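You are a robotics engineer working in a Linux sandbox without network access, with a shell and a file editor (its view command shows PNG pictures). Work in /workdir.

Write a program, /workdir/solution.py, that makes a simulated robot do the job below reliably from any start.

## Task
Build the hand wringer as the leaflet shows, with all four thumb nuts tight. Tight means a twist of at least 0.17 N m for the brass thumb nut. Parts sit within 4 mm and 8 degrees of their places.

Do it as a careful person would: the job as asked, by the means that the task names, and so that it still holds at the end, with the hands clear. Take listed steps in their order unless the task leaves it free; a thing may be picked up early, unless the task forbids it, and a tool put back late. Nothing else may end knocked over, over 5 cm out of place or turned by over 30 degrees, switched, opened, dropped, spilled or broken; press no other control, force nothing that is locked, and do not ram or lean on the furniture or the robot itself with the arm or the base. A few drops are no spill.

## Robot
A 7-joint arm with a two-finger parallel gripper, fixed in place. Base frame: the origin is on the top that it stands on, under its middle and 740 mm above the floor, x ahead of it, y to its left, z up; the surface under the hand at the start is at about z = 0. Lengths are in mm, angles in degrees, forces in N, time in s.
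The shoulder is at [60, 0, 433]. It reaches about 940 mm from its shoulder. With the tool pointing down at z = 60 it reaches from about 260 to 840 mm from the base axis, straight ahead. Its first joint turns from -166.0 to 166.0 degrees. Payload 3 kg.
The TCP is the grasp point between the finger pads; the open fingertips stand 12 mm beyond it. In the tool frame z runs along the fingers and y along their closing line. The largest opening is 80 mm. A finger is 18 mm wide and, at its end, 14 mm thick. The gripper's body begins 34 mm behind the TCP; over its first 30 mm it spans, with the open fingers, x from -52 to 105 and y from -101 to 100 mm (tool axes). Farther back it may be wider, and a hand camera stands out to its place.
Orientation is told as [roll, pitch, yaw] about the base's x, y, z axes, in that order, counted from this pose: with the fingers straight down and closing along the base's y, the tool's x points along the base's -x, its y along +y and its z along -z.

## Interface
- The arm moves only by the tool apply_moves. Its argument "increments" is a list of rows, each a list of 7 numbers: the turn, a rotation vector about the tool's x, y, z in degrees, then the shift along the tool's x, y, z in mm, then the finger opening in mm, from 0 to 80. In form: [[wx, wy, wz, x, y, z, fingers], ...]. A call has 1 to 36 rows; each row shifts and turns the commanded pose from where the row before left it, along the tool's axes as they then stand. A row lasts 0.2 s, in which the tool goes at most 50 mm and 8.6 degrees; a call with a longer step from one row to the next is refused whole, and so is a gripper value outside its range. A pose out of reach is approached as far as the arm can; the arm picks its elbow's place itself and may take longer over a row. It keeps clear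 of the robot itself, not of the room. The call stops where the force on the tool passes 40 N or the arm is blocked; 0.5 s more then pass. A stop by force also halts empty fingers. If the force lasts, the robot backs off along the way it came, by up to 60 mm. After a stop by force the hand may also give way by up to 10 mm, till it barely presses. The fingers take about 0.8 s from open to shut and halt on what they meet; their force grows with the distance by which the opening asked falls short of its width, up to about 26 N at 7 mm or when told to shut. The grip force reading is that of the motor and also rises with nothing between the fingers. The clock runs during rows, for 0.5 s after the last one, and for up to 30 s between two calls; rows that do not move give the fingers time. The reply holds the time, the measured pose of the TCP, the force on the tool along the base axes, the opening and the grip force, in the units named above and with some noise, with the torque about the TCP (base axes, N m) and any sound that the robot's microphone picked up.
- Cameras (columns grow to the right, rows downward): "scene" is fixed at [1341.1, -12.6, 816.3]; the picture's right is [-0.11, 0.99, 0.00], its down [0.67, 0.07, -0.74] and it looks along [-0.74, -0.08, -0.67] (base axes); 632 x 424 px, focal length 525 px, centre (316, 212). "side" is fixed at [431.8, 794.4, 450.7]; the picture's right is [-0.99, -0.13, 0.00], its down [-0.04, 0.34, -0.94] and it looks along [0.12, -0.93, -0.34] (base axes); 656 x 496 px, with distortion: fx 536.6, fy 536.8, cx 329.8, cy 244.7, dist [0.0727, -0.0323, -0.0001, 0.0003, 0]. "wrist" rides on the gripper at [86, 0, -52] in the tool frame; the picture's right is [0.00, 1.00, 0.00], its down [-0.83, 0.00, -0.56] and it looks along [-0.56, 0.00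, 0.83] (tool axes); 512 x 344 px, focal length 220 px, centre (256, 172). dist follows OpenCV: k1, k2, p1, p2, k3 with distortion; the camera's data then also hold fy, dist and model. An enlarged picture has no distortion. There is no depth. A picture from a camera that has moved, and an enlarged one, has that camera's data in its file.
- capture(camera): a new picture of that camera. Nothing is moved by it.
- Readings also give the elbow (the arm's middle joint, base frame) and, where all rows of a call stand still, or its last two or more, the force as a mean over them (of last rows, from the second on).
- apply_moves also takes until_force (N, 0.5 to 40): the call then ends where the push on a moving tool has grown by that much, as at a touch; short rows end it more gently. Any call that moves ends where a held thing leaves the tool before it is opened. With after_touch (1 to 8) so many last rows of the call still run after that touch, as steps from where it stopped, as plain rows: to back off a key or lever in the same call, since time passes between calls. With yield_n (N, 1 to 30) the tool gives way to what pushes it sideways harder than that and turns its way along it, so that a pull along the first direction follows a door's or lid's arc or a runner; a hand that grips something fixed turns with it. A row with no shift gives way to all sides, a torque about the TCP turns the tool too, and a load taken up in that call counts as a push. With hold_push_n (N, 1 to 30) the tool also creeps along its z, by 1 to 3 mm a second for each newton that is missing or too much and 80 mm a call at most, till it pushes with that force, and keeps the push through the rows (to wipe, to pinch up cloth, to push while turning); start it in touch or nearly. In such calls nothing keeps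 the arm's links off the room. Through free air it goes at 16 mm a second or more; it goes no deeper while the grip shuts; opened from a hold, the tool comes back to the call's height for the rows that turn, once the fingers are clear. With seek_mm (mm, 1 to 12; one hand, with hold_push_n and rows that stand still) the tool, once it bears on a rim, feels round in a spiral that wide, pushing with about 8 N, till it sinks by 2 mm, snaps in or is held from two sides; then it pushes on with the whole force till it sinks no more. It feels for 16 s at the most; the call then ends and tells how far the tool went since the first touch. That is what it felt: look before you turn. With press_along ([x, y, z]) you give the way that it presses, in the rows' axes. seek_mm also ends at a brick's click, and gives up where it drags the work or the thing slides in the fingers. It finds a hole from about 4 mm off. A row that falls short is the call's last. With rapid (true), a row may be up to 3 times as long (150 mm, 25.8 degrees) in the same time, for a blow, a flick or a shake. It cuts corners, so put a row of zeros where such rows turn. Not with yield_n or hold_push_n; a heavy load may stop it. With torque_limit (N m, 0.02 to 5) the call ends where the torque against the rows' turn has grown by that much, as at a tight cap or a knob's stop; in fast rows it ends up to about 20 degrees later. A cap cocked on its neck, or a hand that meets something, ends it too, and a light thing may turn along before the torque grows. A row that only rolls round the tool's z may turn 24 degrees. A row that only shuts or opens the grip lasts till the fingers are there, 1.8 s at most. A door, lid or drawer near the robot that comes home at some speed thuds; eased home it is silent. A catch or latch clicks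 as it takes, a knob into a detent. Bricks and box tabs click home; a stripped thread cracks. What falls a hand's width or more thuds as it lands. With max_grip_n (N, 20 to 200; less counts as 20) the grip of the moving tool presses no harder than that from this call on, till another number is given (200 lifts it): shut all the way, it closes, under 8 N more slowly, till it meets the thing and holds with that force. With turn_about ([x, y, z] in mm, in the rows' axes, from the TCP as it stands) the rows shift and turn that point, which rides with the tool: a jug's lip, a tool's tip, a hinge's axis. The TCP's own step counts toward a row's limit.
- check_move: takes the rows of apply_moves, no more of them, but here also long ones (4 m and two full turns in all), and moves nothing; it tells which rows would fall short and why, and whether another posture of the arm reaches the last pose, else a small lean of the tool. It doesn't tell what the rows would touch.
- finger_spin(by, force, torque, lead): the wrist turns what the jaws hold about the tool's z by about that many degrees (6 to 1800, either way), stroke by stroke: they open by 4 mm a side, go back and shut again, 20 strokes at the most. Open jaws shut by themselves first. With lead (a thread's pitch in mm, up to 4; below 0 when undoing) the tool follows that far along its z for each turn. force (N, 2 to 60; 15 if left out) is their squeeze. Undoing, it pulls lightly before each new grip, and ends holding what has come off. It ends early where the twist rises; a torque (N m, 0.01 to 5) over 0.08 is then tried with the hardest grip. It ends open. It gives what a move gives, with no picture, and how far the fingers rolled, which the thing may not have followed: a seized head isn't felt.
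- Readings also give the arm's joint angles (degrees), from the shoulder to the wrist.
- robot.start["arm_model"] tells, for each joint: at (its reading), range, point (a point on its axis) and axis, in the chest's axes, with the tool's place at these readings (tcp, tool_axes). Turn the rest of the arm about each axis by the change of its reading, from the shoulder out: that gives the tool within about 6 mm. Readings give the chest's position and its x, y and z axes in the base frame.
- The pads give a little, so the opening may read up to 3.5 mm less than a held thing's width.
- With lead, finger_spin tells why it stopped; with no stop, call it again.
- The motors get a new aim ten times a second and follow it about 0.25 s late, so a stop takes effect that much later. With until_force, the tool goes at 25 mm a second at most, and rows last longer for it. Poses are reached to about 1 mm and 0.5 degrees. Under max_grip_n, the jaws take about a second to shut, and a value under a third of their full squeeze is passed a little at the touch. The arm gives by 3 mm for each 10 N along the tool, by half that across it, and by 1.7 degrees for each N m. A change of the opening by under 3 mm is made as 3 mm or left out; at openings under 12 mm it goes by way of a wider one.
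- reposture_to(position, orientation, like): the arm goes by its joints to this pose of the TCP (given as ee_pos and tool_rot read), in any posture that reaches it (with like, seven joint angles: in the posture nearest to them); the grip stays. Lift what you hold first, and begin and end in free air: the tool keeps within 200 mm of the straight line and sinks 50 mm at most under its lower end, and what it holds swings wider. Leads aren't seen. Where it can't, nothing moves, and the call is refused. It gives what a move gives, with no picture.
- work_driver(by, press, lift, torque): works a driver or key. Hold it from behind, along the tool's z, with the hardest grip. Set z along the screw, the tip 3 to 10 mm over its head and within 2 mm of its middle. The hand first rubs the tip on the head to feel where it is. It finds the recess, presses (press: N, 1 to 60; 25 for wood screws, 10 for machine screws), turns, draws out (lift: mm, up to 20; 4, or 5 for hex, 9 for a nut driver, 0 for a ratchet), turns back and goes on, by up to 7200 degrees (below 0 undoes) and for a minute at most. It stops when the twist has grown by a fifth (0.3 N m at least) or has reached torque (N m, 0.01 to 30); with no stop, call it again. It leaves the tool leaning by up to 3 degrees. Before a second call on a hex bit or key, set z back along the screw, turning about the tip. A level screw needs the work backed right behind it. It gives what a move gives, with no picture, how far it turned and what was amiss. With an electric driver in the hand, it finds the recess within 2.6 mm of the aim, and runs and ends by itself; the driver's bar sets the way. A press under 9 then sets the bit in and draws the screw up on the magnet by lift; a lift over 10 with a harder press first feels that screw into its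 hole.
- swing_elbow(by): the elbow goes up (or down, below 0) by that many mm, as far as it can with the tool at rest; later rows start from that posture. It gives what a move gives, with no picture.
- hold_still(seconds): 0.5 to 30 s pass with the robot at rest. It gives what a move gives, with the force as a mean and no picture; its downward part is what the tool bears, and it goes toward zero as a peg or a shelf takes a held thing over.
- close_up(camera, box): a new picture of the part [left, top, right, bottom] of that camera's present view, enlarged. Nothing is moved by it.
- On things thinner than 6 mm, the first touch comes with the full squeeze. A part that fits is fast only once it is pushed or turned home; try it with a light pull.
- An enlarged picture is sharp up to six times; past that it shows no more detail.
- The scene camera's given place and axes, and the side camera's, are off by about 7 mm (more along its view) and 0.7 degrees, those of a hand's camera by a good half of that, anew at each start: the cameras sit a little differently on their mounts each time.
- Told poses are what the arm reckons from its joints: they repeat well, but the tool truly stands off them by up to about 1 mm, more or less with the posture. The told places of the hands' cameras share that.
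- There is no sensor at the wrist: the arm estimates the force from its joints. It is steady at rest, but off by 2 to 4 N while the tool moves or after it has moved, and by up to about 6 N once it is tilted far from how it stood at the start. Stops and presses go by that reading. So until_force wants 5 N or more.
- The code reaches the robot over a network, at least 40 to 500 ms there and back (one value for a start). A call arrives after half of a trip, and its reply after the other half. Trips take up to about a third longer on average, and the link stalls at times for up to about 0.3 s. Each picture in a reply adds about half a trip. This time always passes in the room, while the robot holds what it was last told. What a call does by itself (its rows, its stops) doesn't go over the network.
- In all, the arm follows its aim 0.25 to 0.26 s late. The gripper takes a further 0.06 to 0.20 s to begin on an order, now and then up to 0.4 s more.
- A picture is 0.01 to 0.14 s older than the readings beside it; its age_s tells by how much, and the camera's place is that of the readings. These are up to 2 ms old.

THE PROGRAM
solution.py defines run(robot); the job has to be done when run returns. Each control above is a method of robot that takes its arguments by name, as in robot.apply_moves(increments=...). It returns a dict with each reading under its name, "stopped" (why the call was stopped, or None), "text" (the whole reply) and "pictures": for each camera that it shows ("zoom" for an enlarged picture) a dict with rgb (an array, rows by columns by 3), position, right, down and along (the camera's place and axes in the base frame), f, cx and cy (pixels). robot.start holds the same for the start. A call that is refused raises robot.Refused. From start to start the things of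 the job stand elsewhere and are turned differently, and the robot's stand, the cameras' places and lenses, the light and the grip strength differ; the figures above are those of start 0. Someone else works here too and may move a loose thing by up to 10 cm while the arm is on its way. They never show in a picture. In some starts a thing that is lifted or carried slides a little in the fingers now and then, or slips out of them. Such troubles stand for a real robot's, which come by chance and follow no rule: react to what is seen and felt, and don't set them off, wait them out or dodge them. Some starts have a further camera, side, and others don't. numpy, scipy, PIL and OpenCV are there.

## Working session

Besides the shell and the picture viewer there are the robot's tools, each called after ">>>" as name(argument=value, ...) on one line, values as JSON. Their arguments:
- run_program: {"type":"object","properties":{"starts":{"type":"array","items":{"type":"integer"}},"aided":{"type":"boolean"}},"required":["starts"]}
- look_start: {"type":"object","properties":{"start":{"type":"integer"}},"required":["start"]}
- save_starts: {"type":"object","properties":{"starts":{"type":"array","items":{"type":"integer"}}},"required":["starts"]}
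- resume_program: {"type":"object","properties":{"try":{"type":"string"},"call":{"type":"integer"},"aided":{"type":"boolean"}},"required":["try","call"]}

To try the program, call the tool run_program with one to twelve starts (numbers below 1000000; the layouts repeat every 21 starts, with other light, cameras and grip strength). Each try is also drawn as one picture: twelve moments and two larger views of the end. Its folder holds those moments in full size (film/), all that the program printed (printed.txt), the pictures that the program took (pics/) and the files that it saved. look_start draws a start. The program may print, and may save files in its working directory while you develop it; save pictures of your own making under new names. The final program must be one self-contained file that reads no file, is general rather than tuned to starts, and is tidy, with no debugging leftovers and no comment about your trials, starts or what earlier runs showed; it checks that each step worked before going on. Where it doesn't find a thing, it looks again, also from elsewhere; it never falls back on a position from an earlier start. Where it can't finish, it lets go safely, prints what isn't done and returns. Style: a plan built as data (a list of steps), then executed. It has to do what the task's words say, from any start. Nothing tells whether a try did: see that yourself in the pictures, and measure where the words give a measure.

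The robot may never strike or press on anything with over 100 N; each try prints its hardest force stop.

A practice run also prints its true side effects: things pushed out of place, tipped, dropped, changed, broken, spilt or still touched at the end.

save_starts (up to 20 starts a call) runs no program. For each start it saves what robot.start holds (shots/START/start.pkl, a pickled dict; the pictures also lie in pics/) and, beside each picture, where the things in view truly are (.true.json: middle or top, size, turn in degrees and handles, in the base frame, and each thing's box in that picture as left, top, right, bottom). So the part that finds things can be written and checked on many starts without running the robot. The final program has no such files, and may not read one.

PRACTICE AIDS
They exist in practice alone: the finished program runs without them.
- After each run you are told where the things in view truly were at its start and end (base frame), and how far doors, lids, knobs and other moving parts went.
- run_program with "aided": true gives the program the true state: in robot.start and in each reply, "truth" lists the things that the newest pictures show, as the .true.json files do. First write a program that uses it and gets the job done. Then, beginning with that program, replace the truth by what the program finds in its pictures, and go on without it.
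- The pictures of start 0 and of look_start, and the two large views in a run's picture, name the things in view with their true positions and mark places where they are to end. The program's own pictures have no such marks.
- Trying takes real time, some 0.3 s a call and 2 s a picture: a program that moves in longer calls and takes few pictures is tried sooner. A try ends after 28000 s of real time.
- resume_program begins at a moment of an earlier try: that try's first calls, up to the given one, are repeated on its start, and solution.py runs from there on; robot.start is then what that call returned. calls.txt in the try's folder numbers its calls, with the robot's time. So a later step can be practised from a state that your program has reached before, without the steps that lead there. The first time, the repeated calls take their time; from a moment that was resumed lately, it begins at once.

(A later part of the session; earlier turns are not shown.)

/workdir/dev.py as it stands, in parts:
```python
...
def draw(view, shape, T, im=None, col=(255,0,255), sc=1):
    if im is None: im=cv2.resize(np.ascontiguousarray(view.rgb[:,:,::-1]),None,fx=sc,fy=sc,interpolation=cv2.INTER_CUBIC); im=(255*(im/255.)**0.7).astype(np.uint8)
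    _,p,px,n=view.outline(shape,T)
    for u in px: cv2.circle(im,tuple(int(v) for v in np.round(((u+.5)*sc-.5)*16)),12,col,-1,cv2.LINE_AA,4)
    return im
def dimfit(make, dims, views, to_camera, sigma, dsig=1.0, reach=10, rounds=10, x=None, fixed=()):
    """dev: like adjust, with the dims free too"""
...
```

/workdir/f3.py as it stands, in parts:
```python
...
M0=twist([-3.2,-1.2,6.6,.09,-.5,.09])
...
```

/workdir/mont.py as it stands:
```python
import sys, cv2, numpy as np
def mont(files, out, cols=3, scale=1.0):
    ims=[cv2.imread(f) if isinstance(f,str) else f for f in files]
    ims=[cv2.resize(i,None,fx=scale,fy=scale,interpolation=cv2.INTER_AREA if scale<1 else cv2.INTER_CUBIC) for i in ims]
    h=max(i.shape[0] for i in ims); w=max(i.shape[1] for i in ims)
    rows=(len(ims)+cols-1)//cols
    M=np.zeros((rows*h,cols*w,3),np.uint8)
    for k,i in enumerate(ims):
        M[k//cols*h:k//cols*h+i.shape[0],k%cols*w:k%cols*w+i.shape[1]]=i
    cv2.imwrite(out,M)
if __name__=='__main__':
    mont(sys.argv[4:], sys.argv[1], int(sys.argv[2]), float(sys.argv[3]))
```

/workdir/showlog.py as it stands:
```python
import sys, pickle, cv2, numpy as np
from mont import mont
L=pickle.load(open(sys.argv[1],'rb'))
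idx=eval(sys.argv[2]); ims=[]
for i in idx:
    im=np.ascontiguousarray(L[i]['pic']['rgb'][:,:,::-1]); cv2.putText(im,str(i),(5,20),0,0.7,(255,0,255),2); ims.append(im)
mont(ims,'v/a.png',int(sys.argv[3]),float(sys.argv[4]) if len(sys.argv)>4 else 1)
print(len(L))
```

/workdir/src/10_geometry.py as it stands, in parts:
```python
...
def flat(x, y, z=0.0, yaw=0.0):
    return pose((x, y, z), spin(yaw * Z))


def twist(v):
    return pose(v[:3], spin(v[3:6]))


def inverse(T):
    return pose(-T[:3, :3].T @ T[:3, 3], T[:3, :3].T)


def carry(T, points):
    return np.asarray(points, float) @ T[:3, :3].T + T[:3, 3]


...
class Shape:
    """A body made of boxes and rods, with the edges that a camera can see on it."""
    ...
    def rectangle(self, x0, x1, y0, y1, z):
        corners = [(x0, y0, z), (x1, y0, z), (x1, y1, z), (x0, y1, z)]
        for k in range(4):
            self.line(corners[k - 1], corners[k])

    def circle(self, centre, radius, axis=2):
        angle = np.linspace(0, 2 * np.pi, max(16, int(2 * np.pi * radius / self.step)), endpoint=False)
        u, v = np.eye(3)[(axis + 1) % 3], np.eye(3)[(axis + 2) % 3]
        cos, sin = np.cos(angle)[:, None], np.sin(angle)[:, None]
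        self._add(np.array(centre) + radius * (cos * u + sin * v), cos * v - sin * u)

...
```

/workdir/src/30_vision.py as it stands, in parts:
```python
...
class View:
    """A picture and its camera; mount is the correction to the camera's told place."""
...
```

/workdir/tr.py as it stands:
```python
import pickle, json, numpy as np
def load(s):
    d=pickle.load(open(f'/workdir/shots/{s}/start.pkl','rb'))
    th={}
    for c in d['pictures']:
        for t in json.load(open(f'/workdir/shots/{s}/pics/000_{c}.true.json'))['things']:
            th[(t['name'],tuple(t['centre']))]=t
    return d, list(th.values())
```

View /workdir/v/a.png

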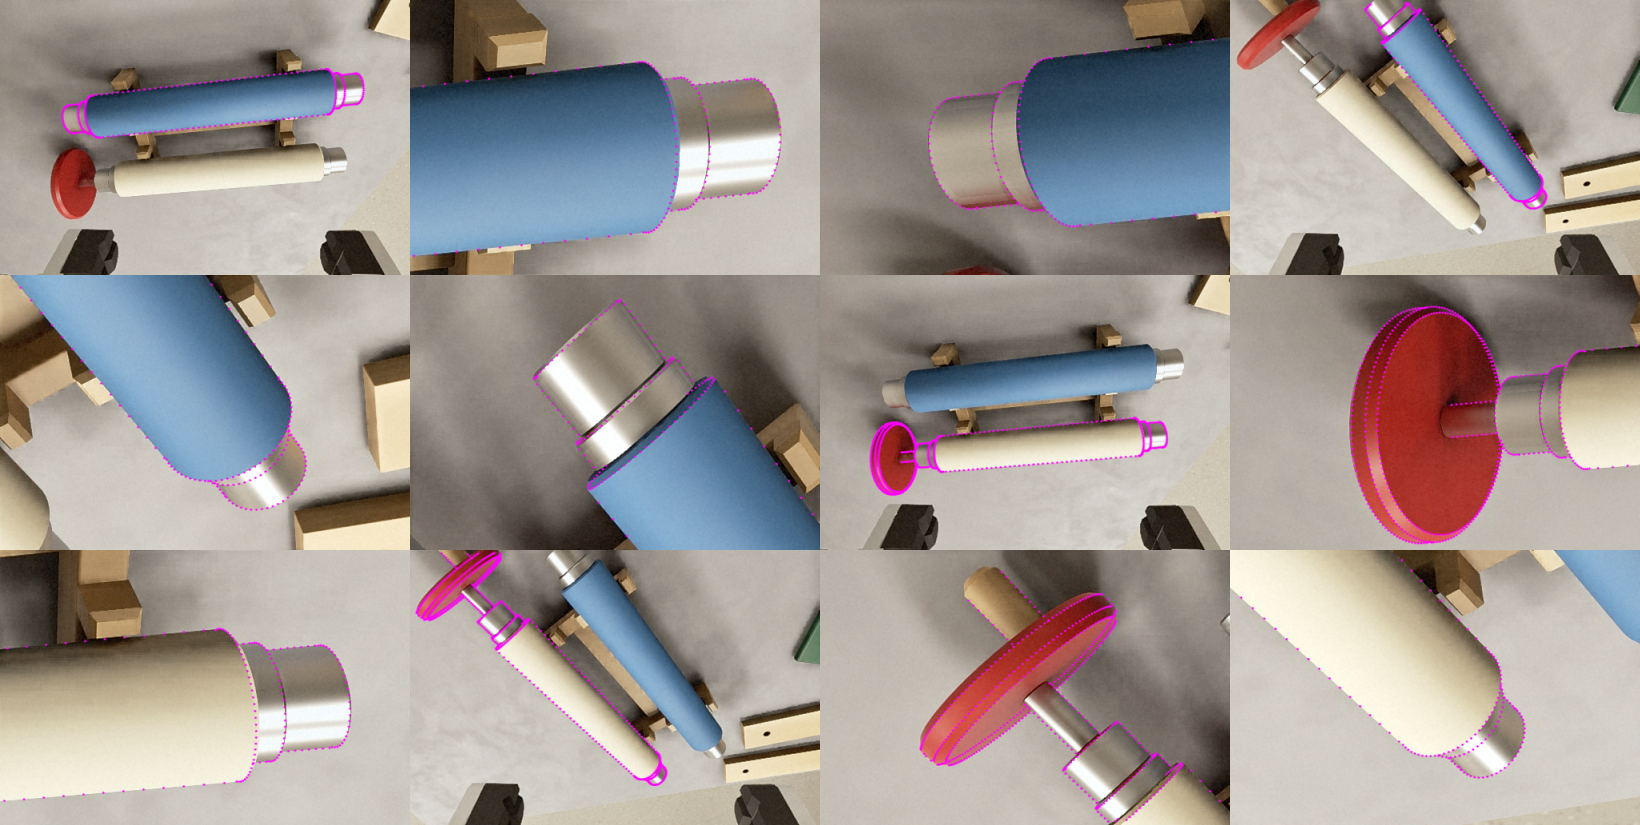

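View /workdir/v/b.png

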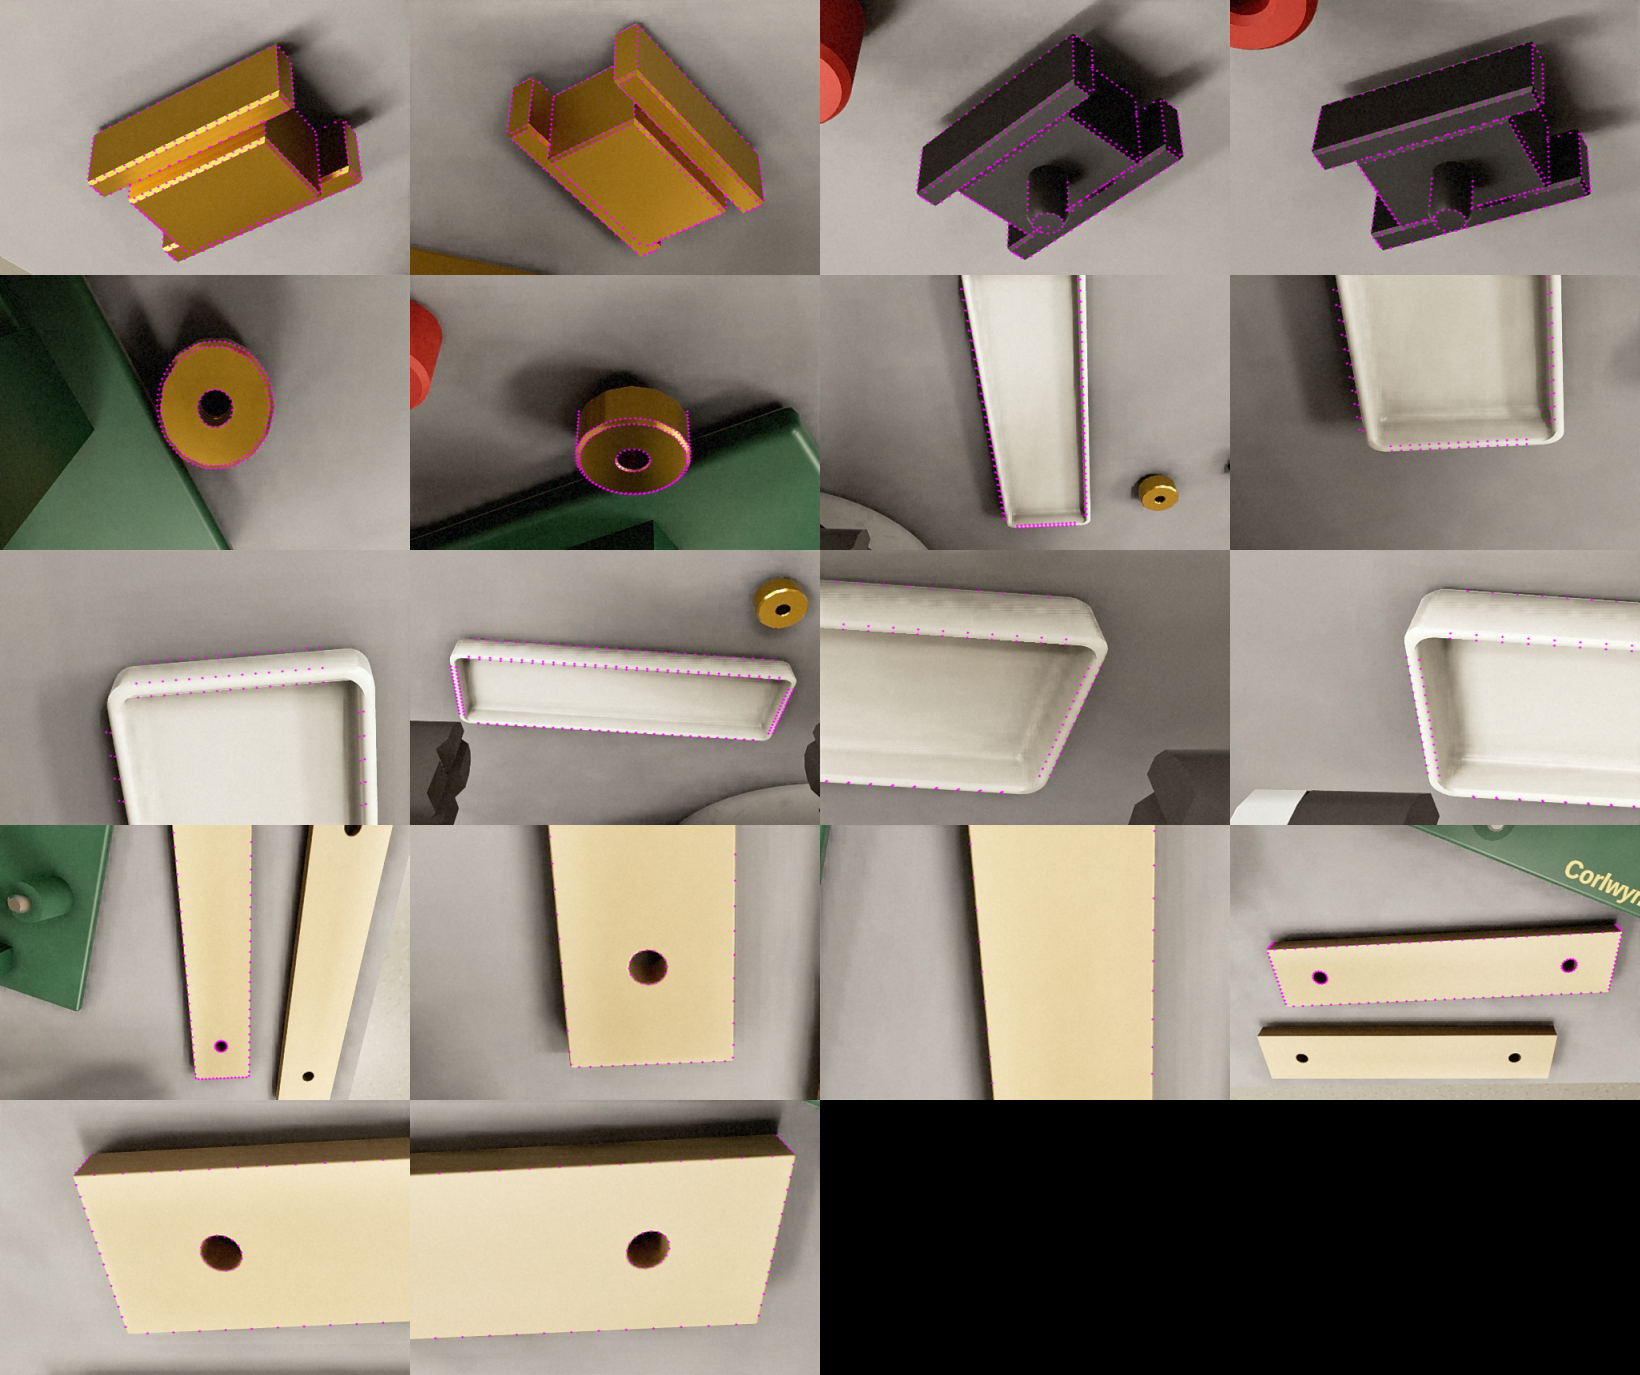

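```bash
cd /workdir && python3 showlog.py runs/005_start0/log.pkl '[0,1,2,3,4,5]' 3 0.8 && cp v/a.png v/b.png && python3 showlog.py runs/008_start0/log.pkl '[48,50,54]' 3 1.05; python3 - <<'EOF'
import pickle,numpy as np
np.set_printoptions(precision=1,suppress=True)
L=pickle.load(open('/workdir/runs/005_start0/log.pkl','rb'))
for i in range(16): print(i,L[i]['cam'],L[i]['p'],L[i]['w'],L[i]['R'][:,1],round(L[i]['pic']['f']),L[i]['pic']['rgb'].shape)
EOF
```

```text
34
56
0 side [479.9 200.  329.7] 80.0 [-0.1  1.  -0. ] 905 (502, 656, 3)
1 side [479.9 200.  329.7] 80.0 [-0.1  1.  -0. ] 2450 (502, 656, 3)
2 side [480.  199.5 330. ] 80.0 [-1.  -0.1  0. ] 905 (502, 656, 3)
3 side [480.  199.5 330. ] 80.0 [-1.  -0.1  0. ] 2450 (502, 656, 3)
4 side [479.7 199.6 329.6] 80.0 [1.  0.1 0. ] 905 (502, 656, 3)
5 side [479.7 199.6 329.6] 80.0 [1.  0.1 0. ] 2450 (502, 656, 3)
6 wrist [479.7 199.6 329.7] 80.0 [ 1.   0.1 -0. ] 220 (344, 512, 3)
7 wrist [479.7 199.6 329.7] 80.0 [ 1.   0.1 -0. ] 441 (344, 512, 3)
8 wrist [479.7 199.6 329.6] 60.0 [ 1.   0.1 -0. ] 220 (344, 512, 3)
9 wrist [479.7 199.6 329.6] 60.0 [ 1.   0.1 -0. ] 441 (344, 512, 3)
10 wrist [479.7 199.6 329.6] 40.0 [ 1.   0.1 -0. ] 220 (344, 512, 3)
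11 wrist [479.7 199.6 329.6] 40.0 [ 1.   0.1 -0. ] 441 (344, 512, 3)
12 wrist [480.5 199.8 329.7] 20.0 [ 1.   0.1 -0. ] 220 (344, 512, 3)
13 wrist [480.5 199.8 329.7] 20.0 [ 1.   0.1 -0. ] 441 (344, 512, 3)
14 wrist [480.5 199.8 329.6] 0.0 [ 1.   0.1 -0. ] 220 (344, 512, 3)
15 wrist [480.5 199.8 329.6] 0.0 [ 1.   0.1 -0. ] 441 (344, 512, 3)
```

View /workdir/v/b.png

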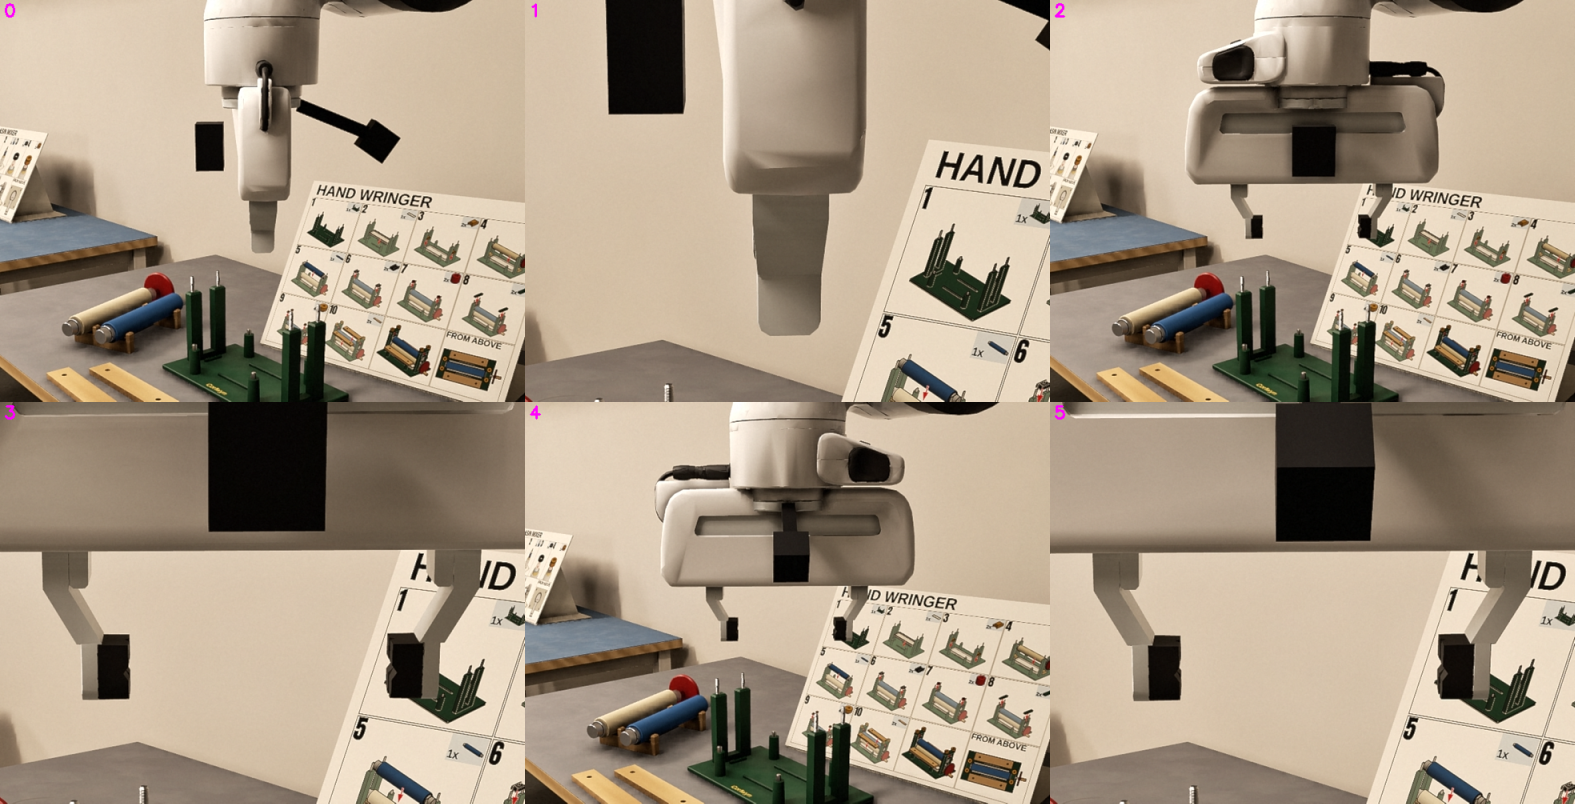

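View /workdir/v/a.png

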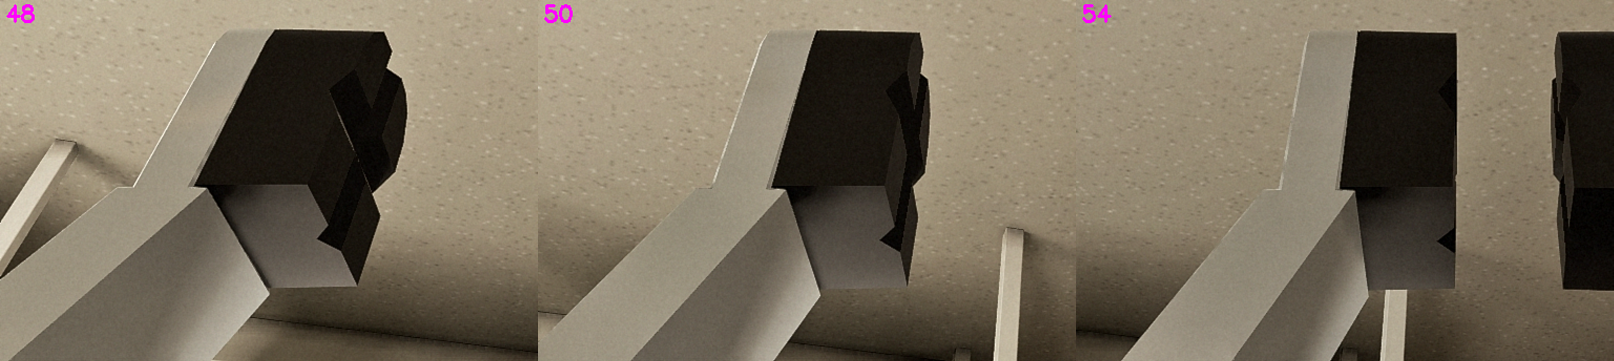

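```bash
cd /workdir
python3 mont.py v/a.png 5 0.55 $(for s in $(seq 0 19); do echo shots/$s/pics/000_scene.png; done)
```

```text
(no output)
```

View /workdir/v/a.png

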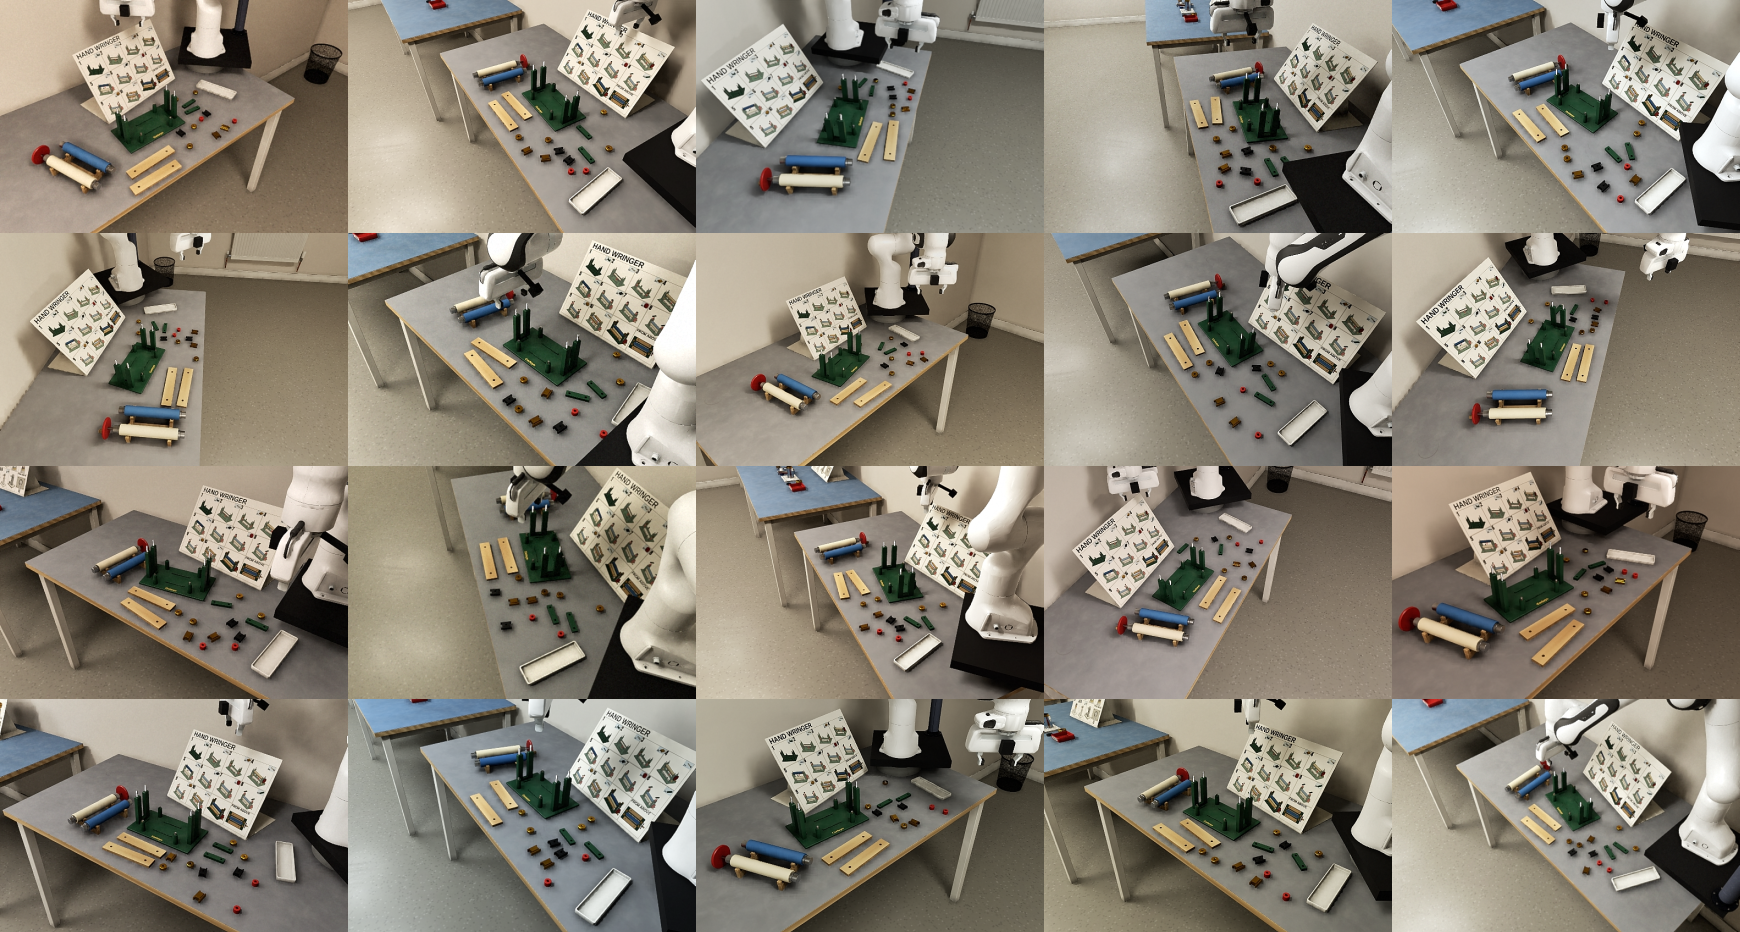

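```bash
cd /workdir && cat > t_v.py <<'EOF'
from dev import *
from tr import load
R0=np.diag([-1.,1,-1])
for s in list(range(0,20))+[21,22,23,24]:
    d,th=load(s); w=d['pictures']['wrist']; sc=d['pictures']['scene']
    R=Rotation.from_euler('xyz',d['tool_rot'],degrees=True).as_matrix()@R0
    print(s,w['rgb'].shape[:2],round(w['f']),'D' if 'dist' in w else '-',np.round(R.T@(np.array(w['position'])-d['ee_pos'])),np.round(R.T@np.array(w['along']),2),'|',sc['rgb'].shape[:2],round(sc['f']),'D' if 'dist' in sc else '-','side' in d['pictures'],np.round(d['chest position']),np.round(d['ee_pos']),np.round(d['tool_rot']))
print(d['arm_model']); print(d.keys())
EOF
python3 t_v.py
```

```text
0 (344, 512) 220 - [ 86.   0. -53.] [-0.56  0.    0.83] | (424, 632) 525 - True [  0.   0. 433.] [ 312. -304.  341.] [0. 0. 0.]
1 (344, 512) 220 - [ 87.  -1. -52.] [-0.56 -0.    0.83] | (424, 632) 450 - True [  0.   0. 433.] [482. -90. 284.] [ 0.  0. -0.]
2 (344, 512) 220 - [ 86.  -1. -53.] [-0.56  0.    0.83] | (424, 632) 466 - True [  0.   0. 433.] [332. 354. 282.] [0. 0. 0.]
3 (344, 512) 220 - [ 86.   0. -53.] [-0.56  0.    0.83] | (424, 632) 484 - True [ -0.  -0. 433.] [508. 236. 310.] [ 0.  0. -0.]
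4 (344, 512) 220 - [ 86.  -0. -52.] [-0.56  0.    0.83] | (424, 632) 518 - True [ -0.  -0. 433.] [ 402. -308.  298.] [0. 0. 0.]
5 (344, 512) 220 - [ 86.  -0. -52.] [-0.56 -0.    0.83] | (424, 632) 423 - True [  0.   0. 433.] [409. 134. 359.] [0. 0. 0.]
6 (344, 512) 220 - [ 86.  -1. -53.] [-0.56  0.    0.83] | (424, 632) 582 - True [ -0.   0. 433.] [557.  20. 263.] [0. 0. 0.]
7 (344, 512) 220 - [ 86.   0. -52.] [-0.56  0.    0.83] | (424, 632) 582 - True [ -0.  -0. 433.] [469. 124. 337.] [ 0. -0.  0.]
8 (344, 512) 220 - [ 86.   1. -53.] [-0.56  0.    0.83] | (424, 632) 526 - True [ -0.   0. 433.] [ 410. -206.  298.] [ 0.  0. -0.]
9 (344, 512) 220 - [ 87.   0. -52.] [-0.56  0.    0.83] | (424, 632) 457 - True [  0.  -0. 433.] [624. 247. 264.] [ 0.  0. -0.]
10 (344, 512) 220 - [ 86.  -0. -52.] [-0.56  0.    0.83] | (424, 632) 524 - True [ -0.  -0. 433.] [103. 379. 343.] [0. 0. 0.]
11 (344, 512) 220 - [ 86.   0. -53.] [-0.56  0.    0.83] | (424, 632) 525 - True [  0.   0. 433.] [ 472. -111.  303.] [-0.  0.  0.]
12 (344, 512) 220 - [ 86.   1. -53.] [-0.56 -0.    0.83] | (424, 632) 582 - True [ -0.   0. 433.] [ 364. -421.  298.] [-0.  0.  0.]
13 (344, 512) 220 - [ 86.  -1. -53.] [-0.56  0.    0.83] | (424, 632) 582 - True [ -0.   0. 433.] [ 298. -382.  302.] [ 0.  0. -0.]
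14 (344, 512) 220 - [ 86.   0. -53.] [-0.56  0.    0.83] | (424, 632) 582 - True [ -0.  -0. 433.] [349. 434. 301.] [0. 0. 0.]
15 (344, 512) 220 - [ 86.   0. -52.] [-0.56 -0.    0.83] | (424, 632) 582 - True [ -0.  -0. 433.] [ 333. -290.  363.] [0. 0. 0.]
16 (344, 512) 220 - [ 87.  -0. -52.] [-0.56 -0.    0.83] | (424, 632) 558 - True [ -0.  -0. 433.] [ 474. -144.  361.] [0. 0. 0.]
17 (344, 512) 220 - [ 86.   1. -53.] [-0.56 -0.    0.83] | (424, 632) 562 - True [ -0.   0. 433.] [490. 270. 269.] [0. 0. 0.]
18 (344, 512) 220 - [ 86.   0. -52.] [-0.56  0.    0.83] | (424, 632) 568 - True [ -0.  -0. 433.] [ 419. -282.  342.] [0. 0. 0.]
19 (344, 512) 220 - [ 87.  -0. -52.] [-0.56 -0.    0.83] | (424, 632) 582 - True [ -0.  -0. 433.] [626. 243. 279.] [0. 0. 0.]
21 (344, 512) 220 - [ 86.  -0. -52.] [-0.56  0.    0.83] | (424, 632) 510 - True [ -0.   0. 433.] [ 370. -315.  321.] [0. 0. 0.]
22 (344, 512) 220 - [ 85.  -1. -49.] [-0.56  0.    0.83] | (424, 632) 582 - True [ -0.  -0. 433.] [432.   8. 347.] [ 0.  0. -0.]
23 (344, 512) 220 - [ 87.   1. -53.] [-0.56 -0.    0.83] | (424, 632) 582 - True [ -0.  -0. 433.] [284. 331. 359.] [0. 0. 0.]
24 (344, 512) 220 - [ 87.   0. -52.] [-0.56  0.    0.83] | (424, 632) 482 - True [  0.  -0. 433.] [551.  47. 344.] [ 0.  0. -0.]
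{'at': [3.74, -2.61, 1.7, 135.53, 0.14, 47.14, 5.51], 'range': [[-164.0, 164.0], [-99.0, 99.0], [-164.0, 164.0], [6.0, 174.0], [-164.0, 164.0], [-33.0, 179.0], [-209.0, 119.0]], 'point': [[60.0, 0.0, 0.0], [60.0, 0.0, 0.0], [45.7, -0.9, 315.7], [127.7, 6.9, 319.5], [463.6, 38.6, 118.3], [463.6, 38.6, 118.3], [551.1, 46.8, 11.2]], 'axis': [[0.0, 0.0, 1.0], [-0.0652, 0.9979, 0.0], [-0.0454, -0.003, 0.999], [-0.0948, 0.9955, -0.0013], [0.729, 0.0685, -0.6811], [-0.0932, 0.9957, 0.0004], [-0.0013, 0.0003, -1.0]], 'slides': [False, False, False, False, False, False, False], 'tcp': [550.9, 46.9, -88.8], 'tool_axes': [[-1.0, 0.0028, 0.0013], [0.0028, 1.0, 0.0003], [-0.0013, 0.0003, -1.0]]}
dict_keys(['stopped', 'text', 't', 'ee_pos', 'tool_rot', 'wrist_force', 'wrist_torque', 'width', 'gripper_force', 'joint angles', 'elbow', 'chest position', 'chest axes', 'pictures', 'arm_model'])
```

```bash
cd /workdir && cat > f5.py <<'EOF'
from f3 import *
L5=pickle.load(open('runs/005_start0/log.pkl','rb'))
def stand(x0,x1,y0,y1,z0,z1,fx,fr,fz):
    s=Shape(3); s.box((x0,x1),(y0,y1),(z0,z1),top=True,uprights=True); s.rectangle(x0,x1,y0,y1,z0); s.circle((fx,0,fz),fr); s.circle((fx,0,0),fr); return s
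def leaf(w,h):
    s=Shape(3); s.rectangle(-w,w,0,h,0); return s
S=stand(-180,145,-150,225,60,110,0,150,10)
F0=flat(529.2,-206.7,0,135.53)
c=carry(F0,[[-126,117,0],[296,200,0]]); mid=c.mean(0); yaw=np.degrees(np.arctan2(*(c[1]-c[0])[1::-1]))
LF=flat(*mid,yaw)@twist([0,0,0,65,0,0]); print(mid,yaw)
ims=[]
for s in (0,2,13,17):
    d,th=load(s); v=View(d['pictures']['scene']); im=draw(v,S,inverse(v.camera),sc=1.3)
    if s==0: im=draw(v,leaf(215,310),inverse(v.camera)@LF,im,sc=1.3)
    ims.append(im[:345,160:800])
for i in (22,23,27,28):
    v=View(L[i]['pic'],M0); im=draw(v,S,inverse(v.camera)); ims.append(draw(v,leaf(215,310),inverse(v.camera)@LF,im))
v=View(L5[16]['pic'],M0); ims.append(draw(v,leaf(215,310),inverse(v.camera)@LF))
mont(ims,'v/a.png',3,.85)
EOF
python3 f5.py
```

```text
[ 357.51 -260.26    0.  ] 146.65704643002982
```

View /workdir/v/a.png

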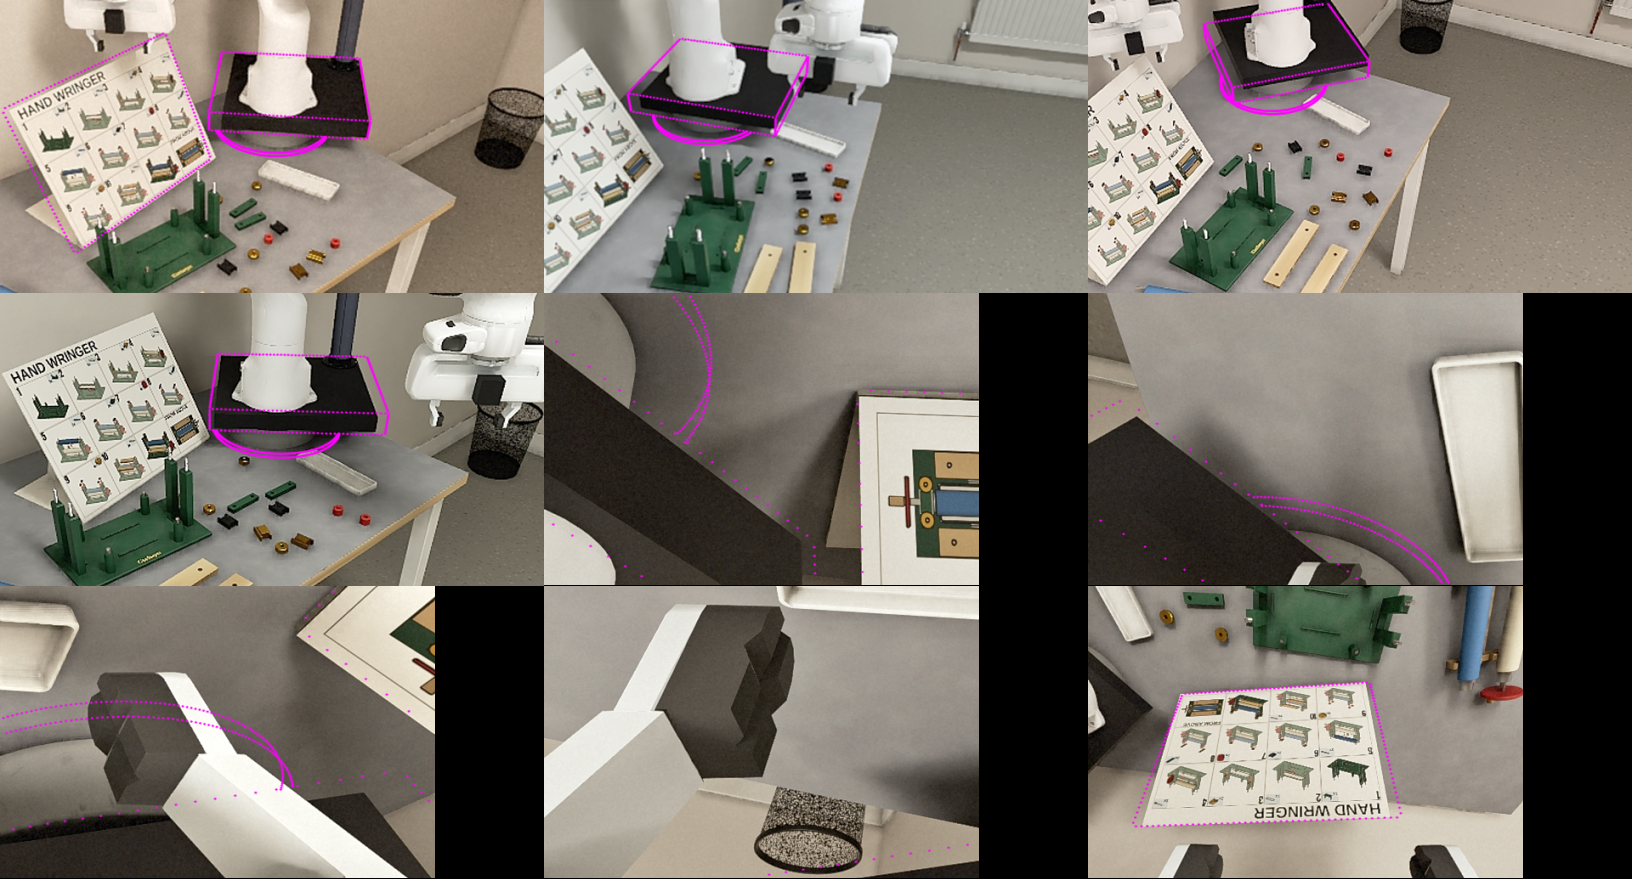

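```bash
cd /workdir && cat > f6.py <<'EOF'
from f3 import *
L5=pickle.load(open('runs/005_start0/log.pkl','rb'))
def stand(x0,x1,y0,y1,z0,z1,fx,fr,fz):
    s=Shape(3); s.box((x0,x1),(y0,y1),(z0,z1),top=True,uprights=True); s.rectangle(x0,x1,y0,y1,z0); s.circle((fx,0,fz),fr); s.rod((fx,0,-5),2,fz+5,fr,False); s.rod((50,0,z1),2,400,85,False); return s
def leaf(w,h):
    s=Shape(3); s.rectangle(-w,w,0,h,0); s.box((-w,w),(0,h),(-3,-1)); return s
views=[View(L[i]['pic'],M0) for i in (22,23,27)]+[View(L5[16]['pic'],M0)]; nw=4
views+=[View(load(s)[0]['pictures']['scene']) for s in (0,2,5,7,9,13,14,17,3,12)]
def tc(x,k): return inverse(views[k].camera@twist(x[6*k:6*k+6]))
sig=[.3,.3,.3,.05,.05,.05]*nw+[4,4,6,.4,.4,.4]*(len(views)-nw)
x,S=dimfit(stand,dict(x0=-170,x1=140,y0=-142,y1=215,z0=60,z1=100,fx=0,fr=128,fz=10),views,tc,sig,reach=16,dsig=10)
ims=[draw(views[k],S,tc(x,k)) for k in (0,1,2,4,5,6)]
views=[View(L[i]['pic'],M0) for i in (22,27)]+[View(L5[16]['pic'],M0)]+[View(load(0)[0]['pictures']['scene'])]+[View(L5[i]['pic']) for i in (0,)]
def tc(x,k): return inverse(views[k].camera@twist(x[5+6*k:11+6*k]))@flat(357.5+x[0],-260.3+x[1],x[2],146.6+x[3])@twist([0,0,0,65+x[4],0,0])
sig=[5,5,3,2,3]+[.3,.3,.3,.05,.05,.05]*3+[4,4,6,.4,.4,.4]*2
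x,S=dimfit(leaf,dict(w=212,h=305),views,tc,sig,reach=16,dsig=10); print(x[:5])
ims+=[draw(views[k],S,tc(x,k)) for k in (2,3,4)]
mont(ims,'v/a.png',3,.8)
EOF
python3 f6.py; cp v/a.png v/b.png; python3 showlog.py runs/005_start0/log.pkl '[29,30,31,32,33,20]' 3 1
```

```text
x0=-189.14(1.96) x1=148.91(0.61) y0=-129.83(0.43) y1=215.90(0.37) z0=66.62(0.47) z1=100.67(0.42) fx=0.99(1.09) fr=120.97(0.69) fz=7.60(0.53)
[(0.53, 0.46), (0.78, 0.5), (0.23, 0.72), (0.69, 0.68), (0.77, 0.46), (0.75, 0.58), (0.68, 0.64), (0.82, 0.52), (0.73, 0.51), (0.5, 0.67), (0.35, 0.87), (0.77, 0.46), (0.8, 0.27), (0.94, 0.2)]
w=208.99(0.40) h=302.45(0.60)
[(0.99, 0.51), (0.35, 1.1), (0.82, 0.3), (0.94, 0.35), (0.91, 0.4)]
[-3.85  2.88  1.94  0.23 -4.91]
34
```

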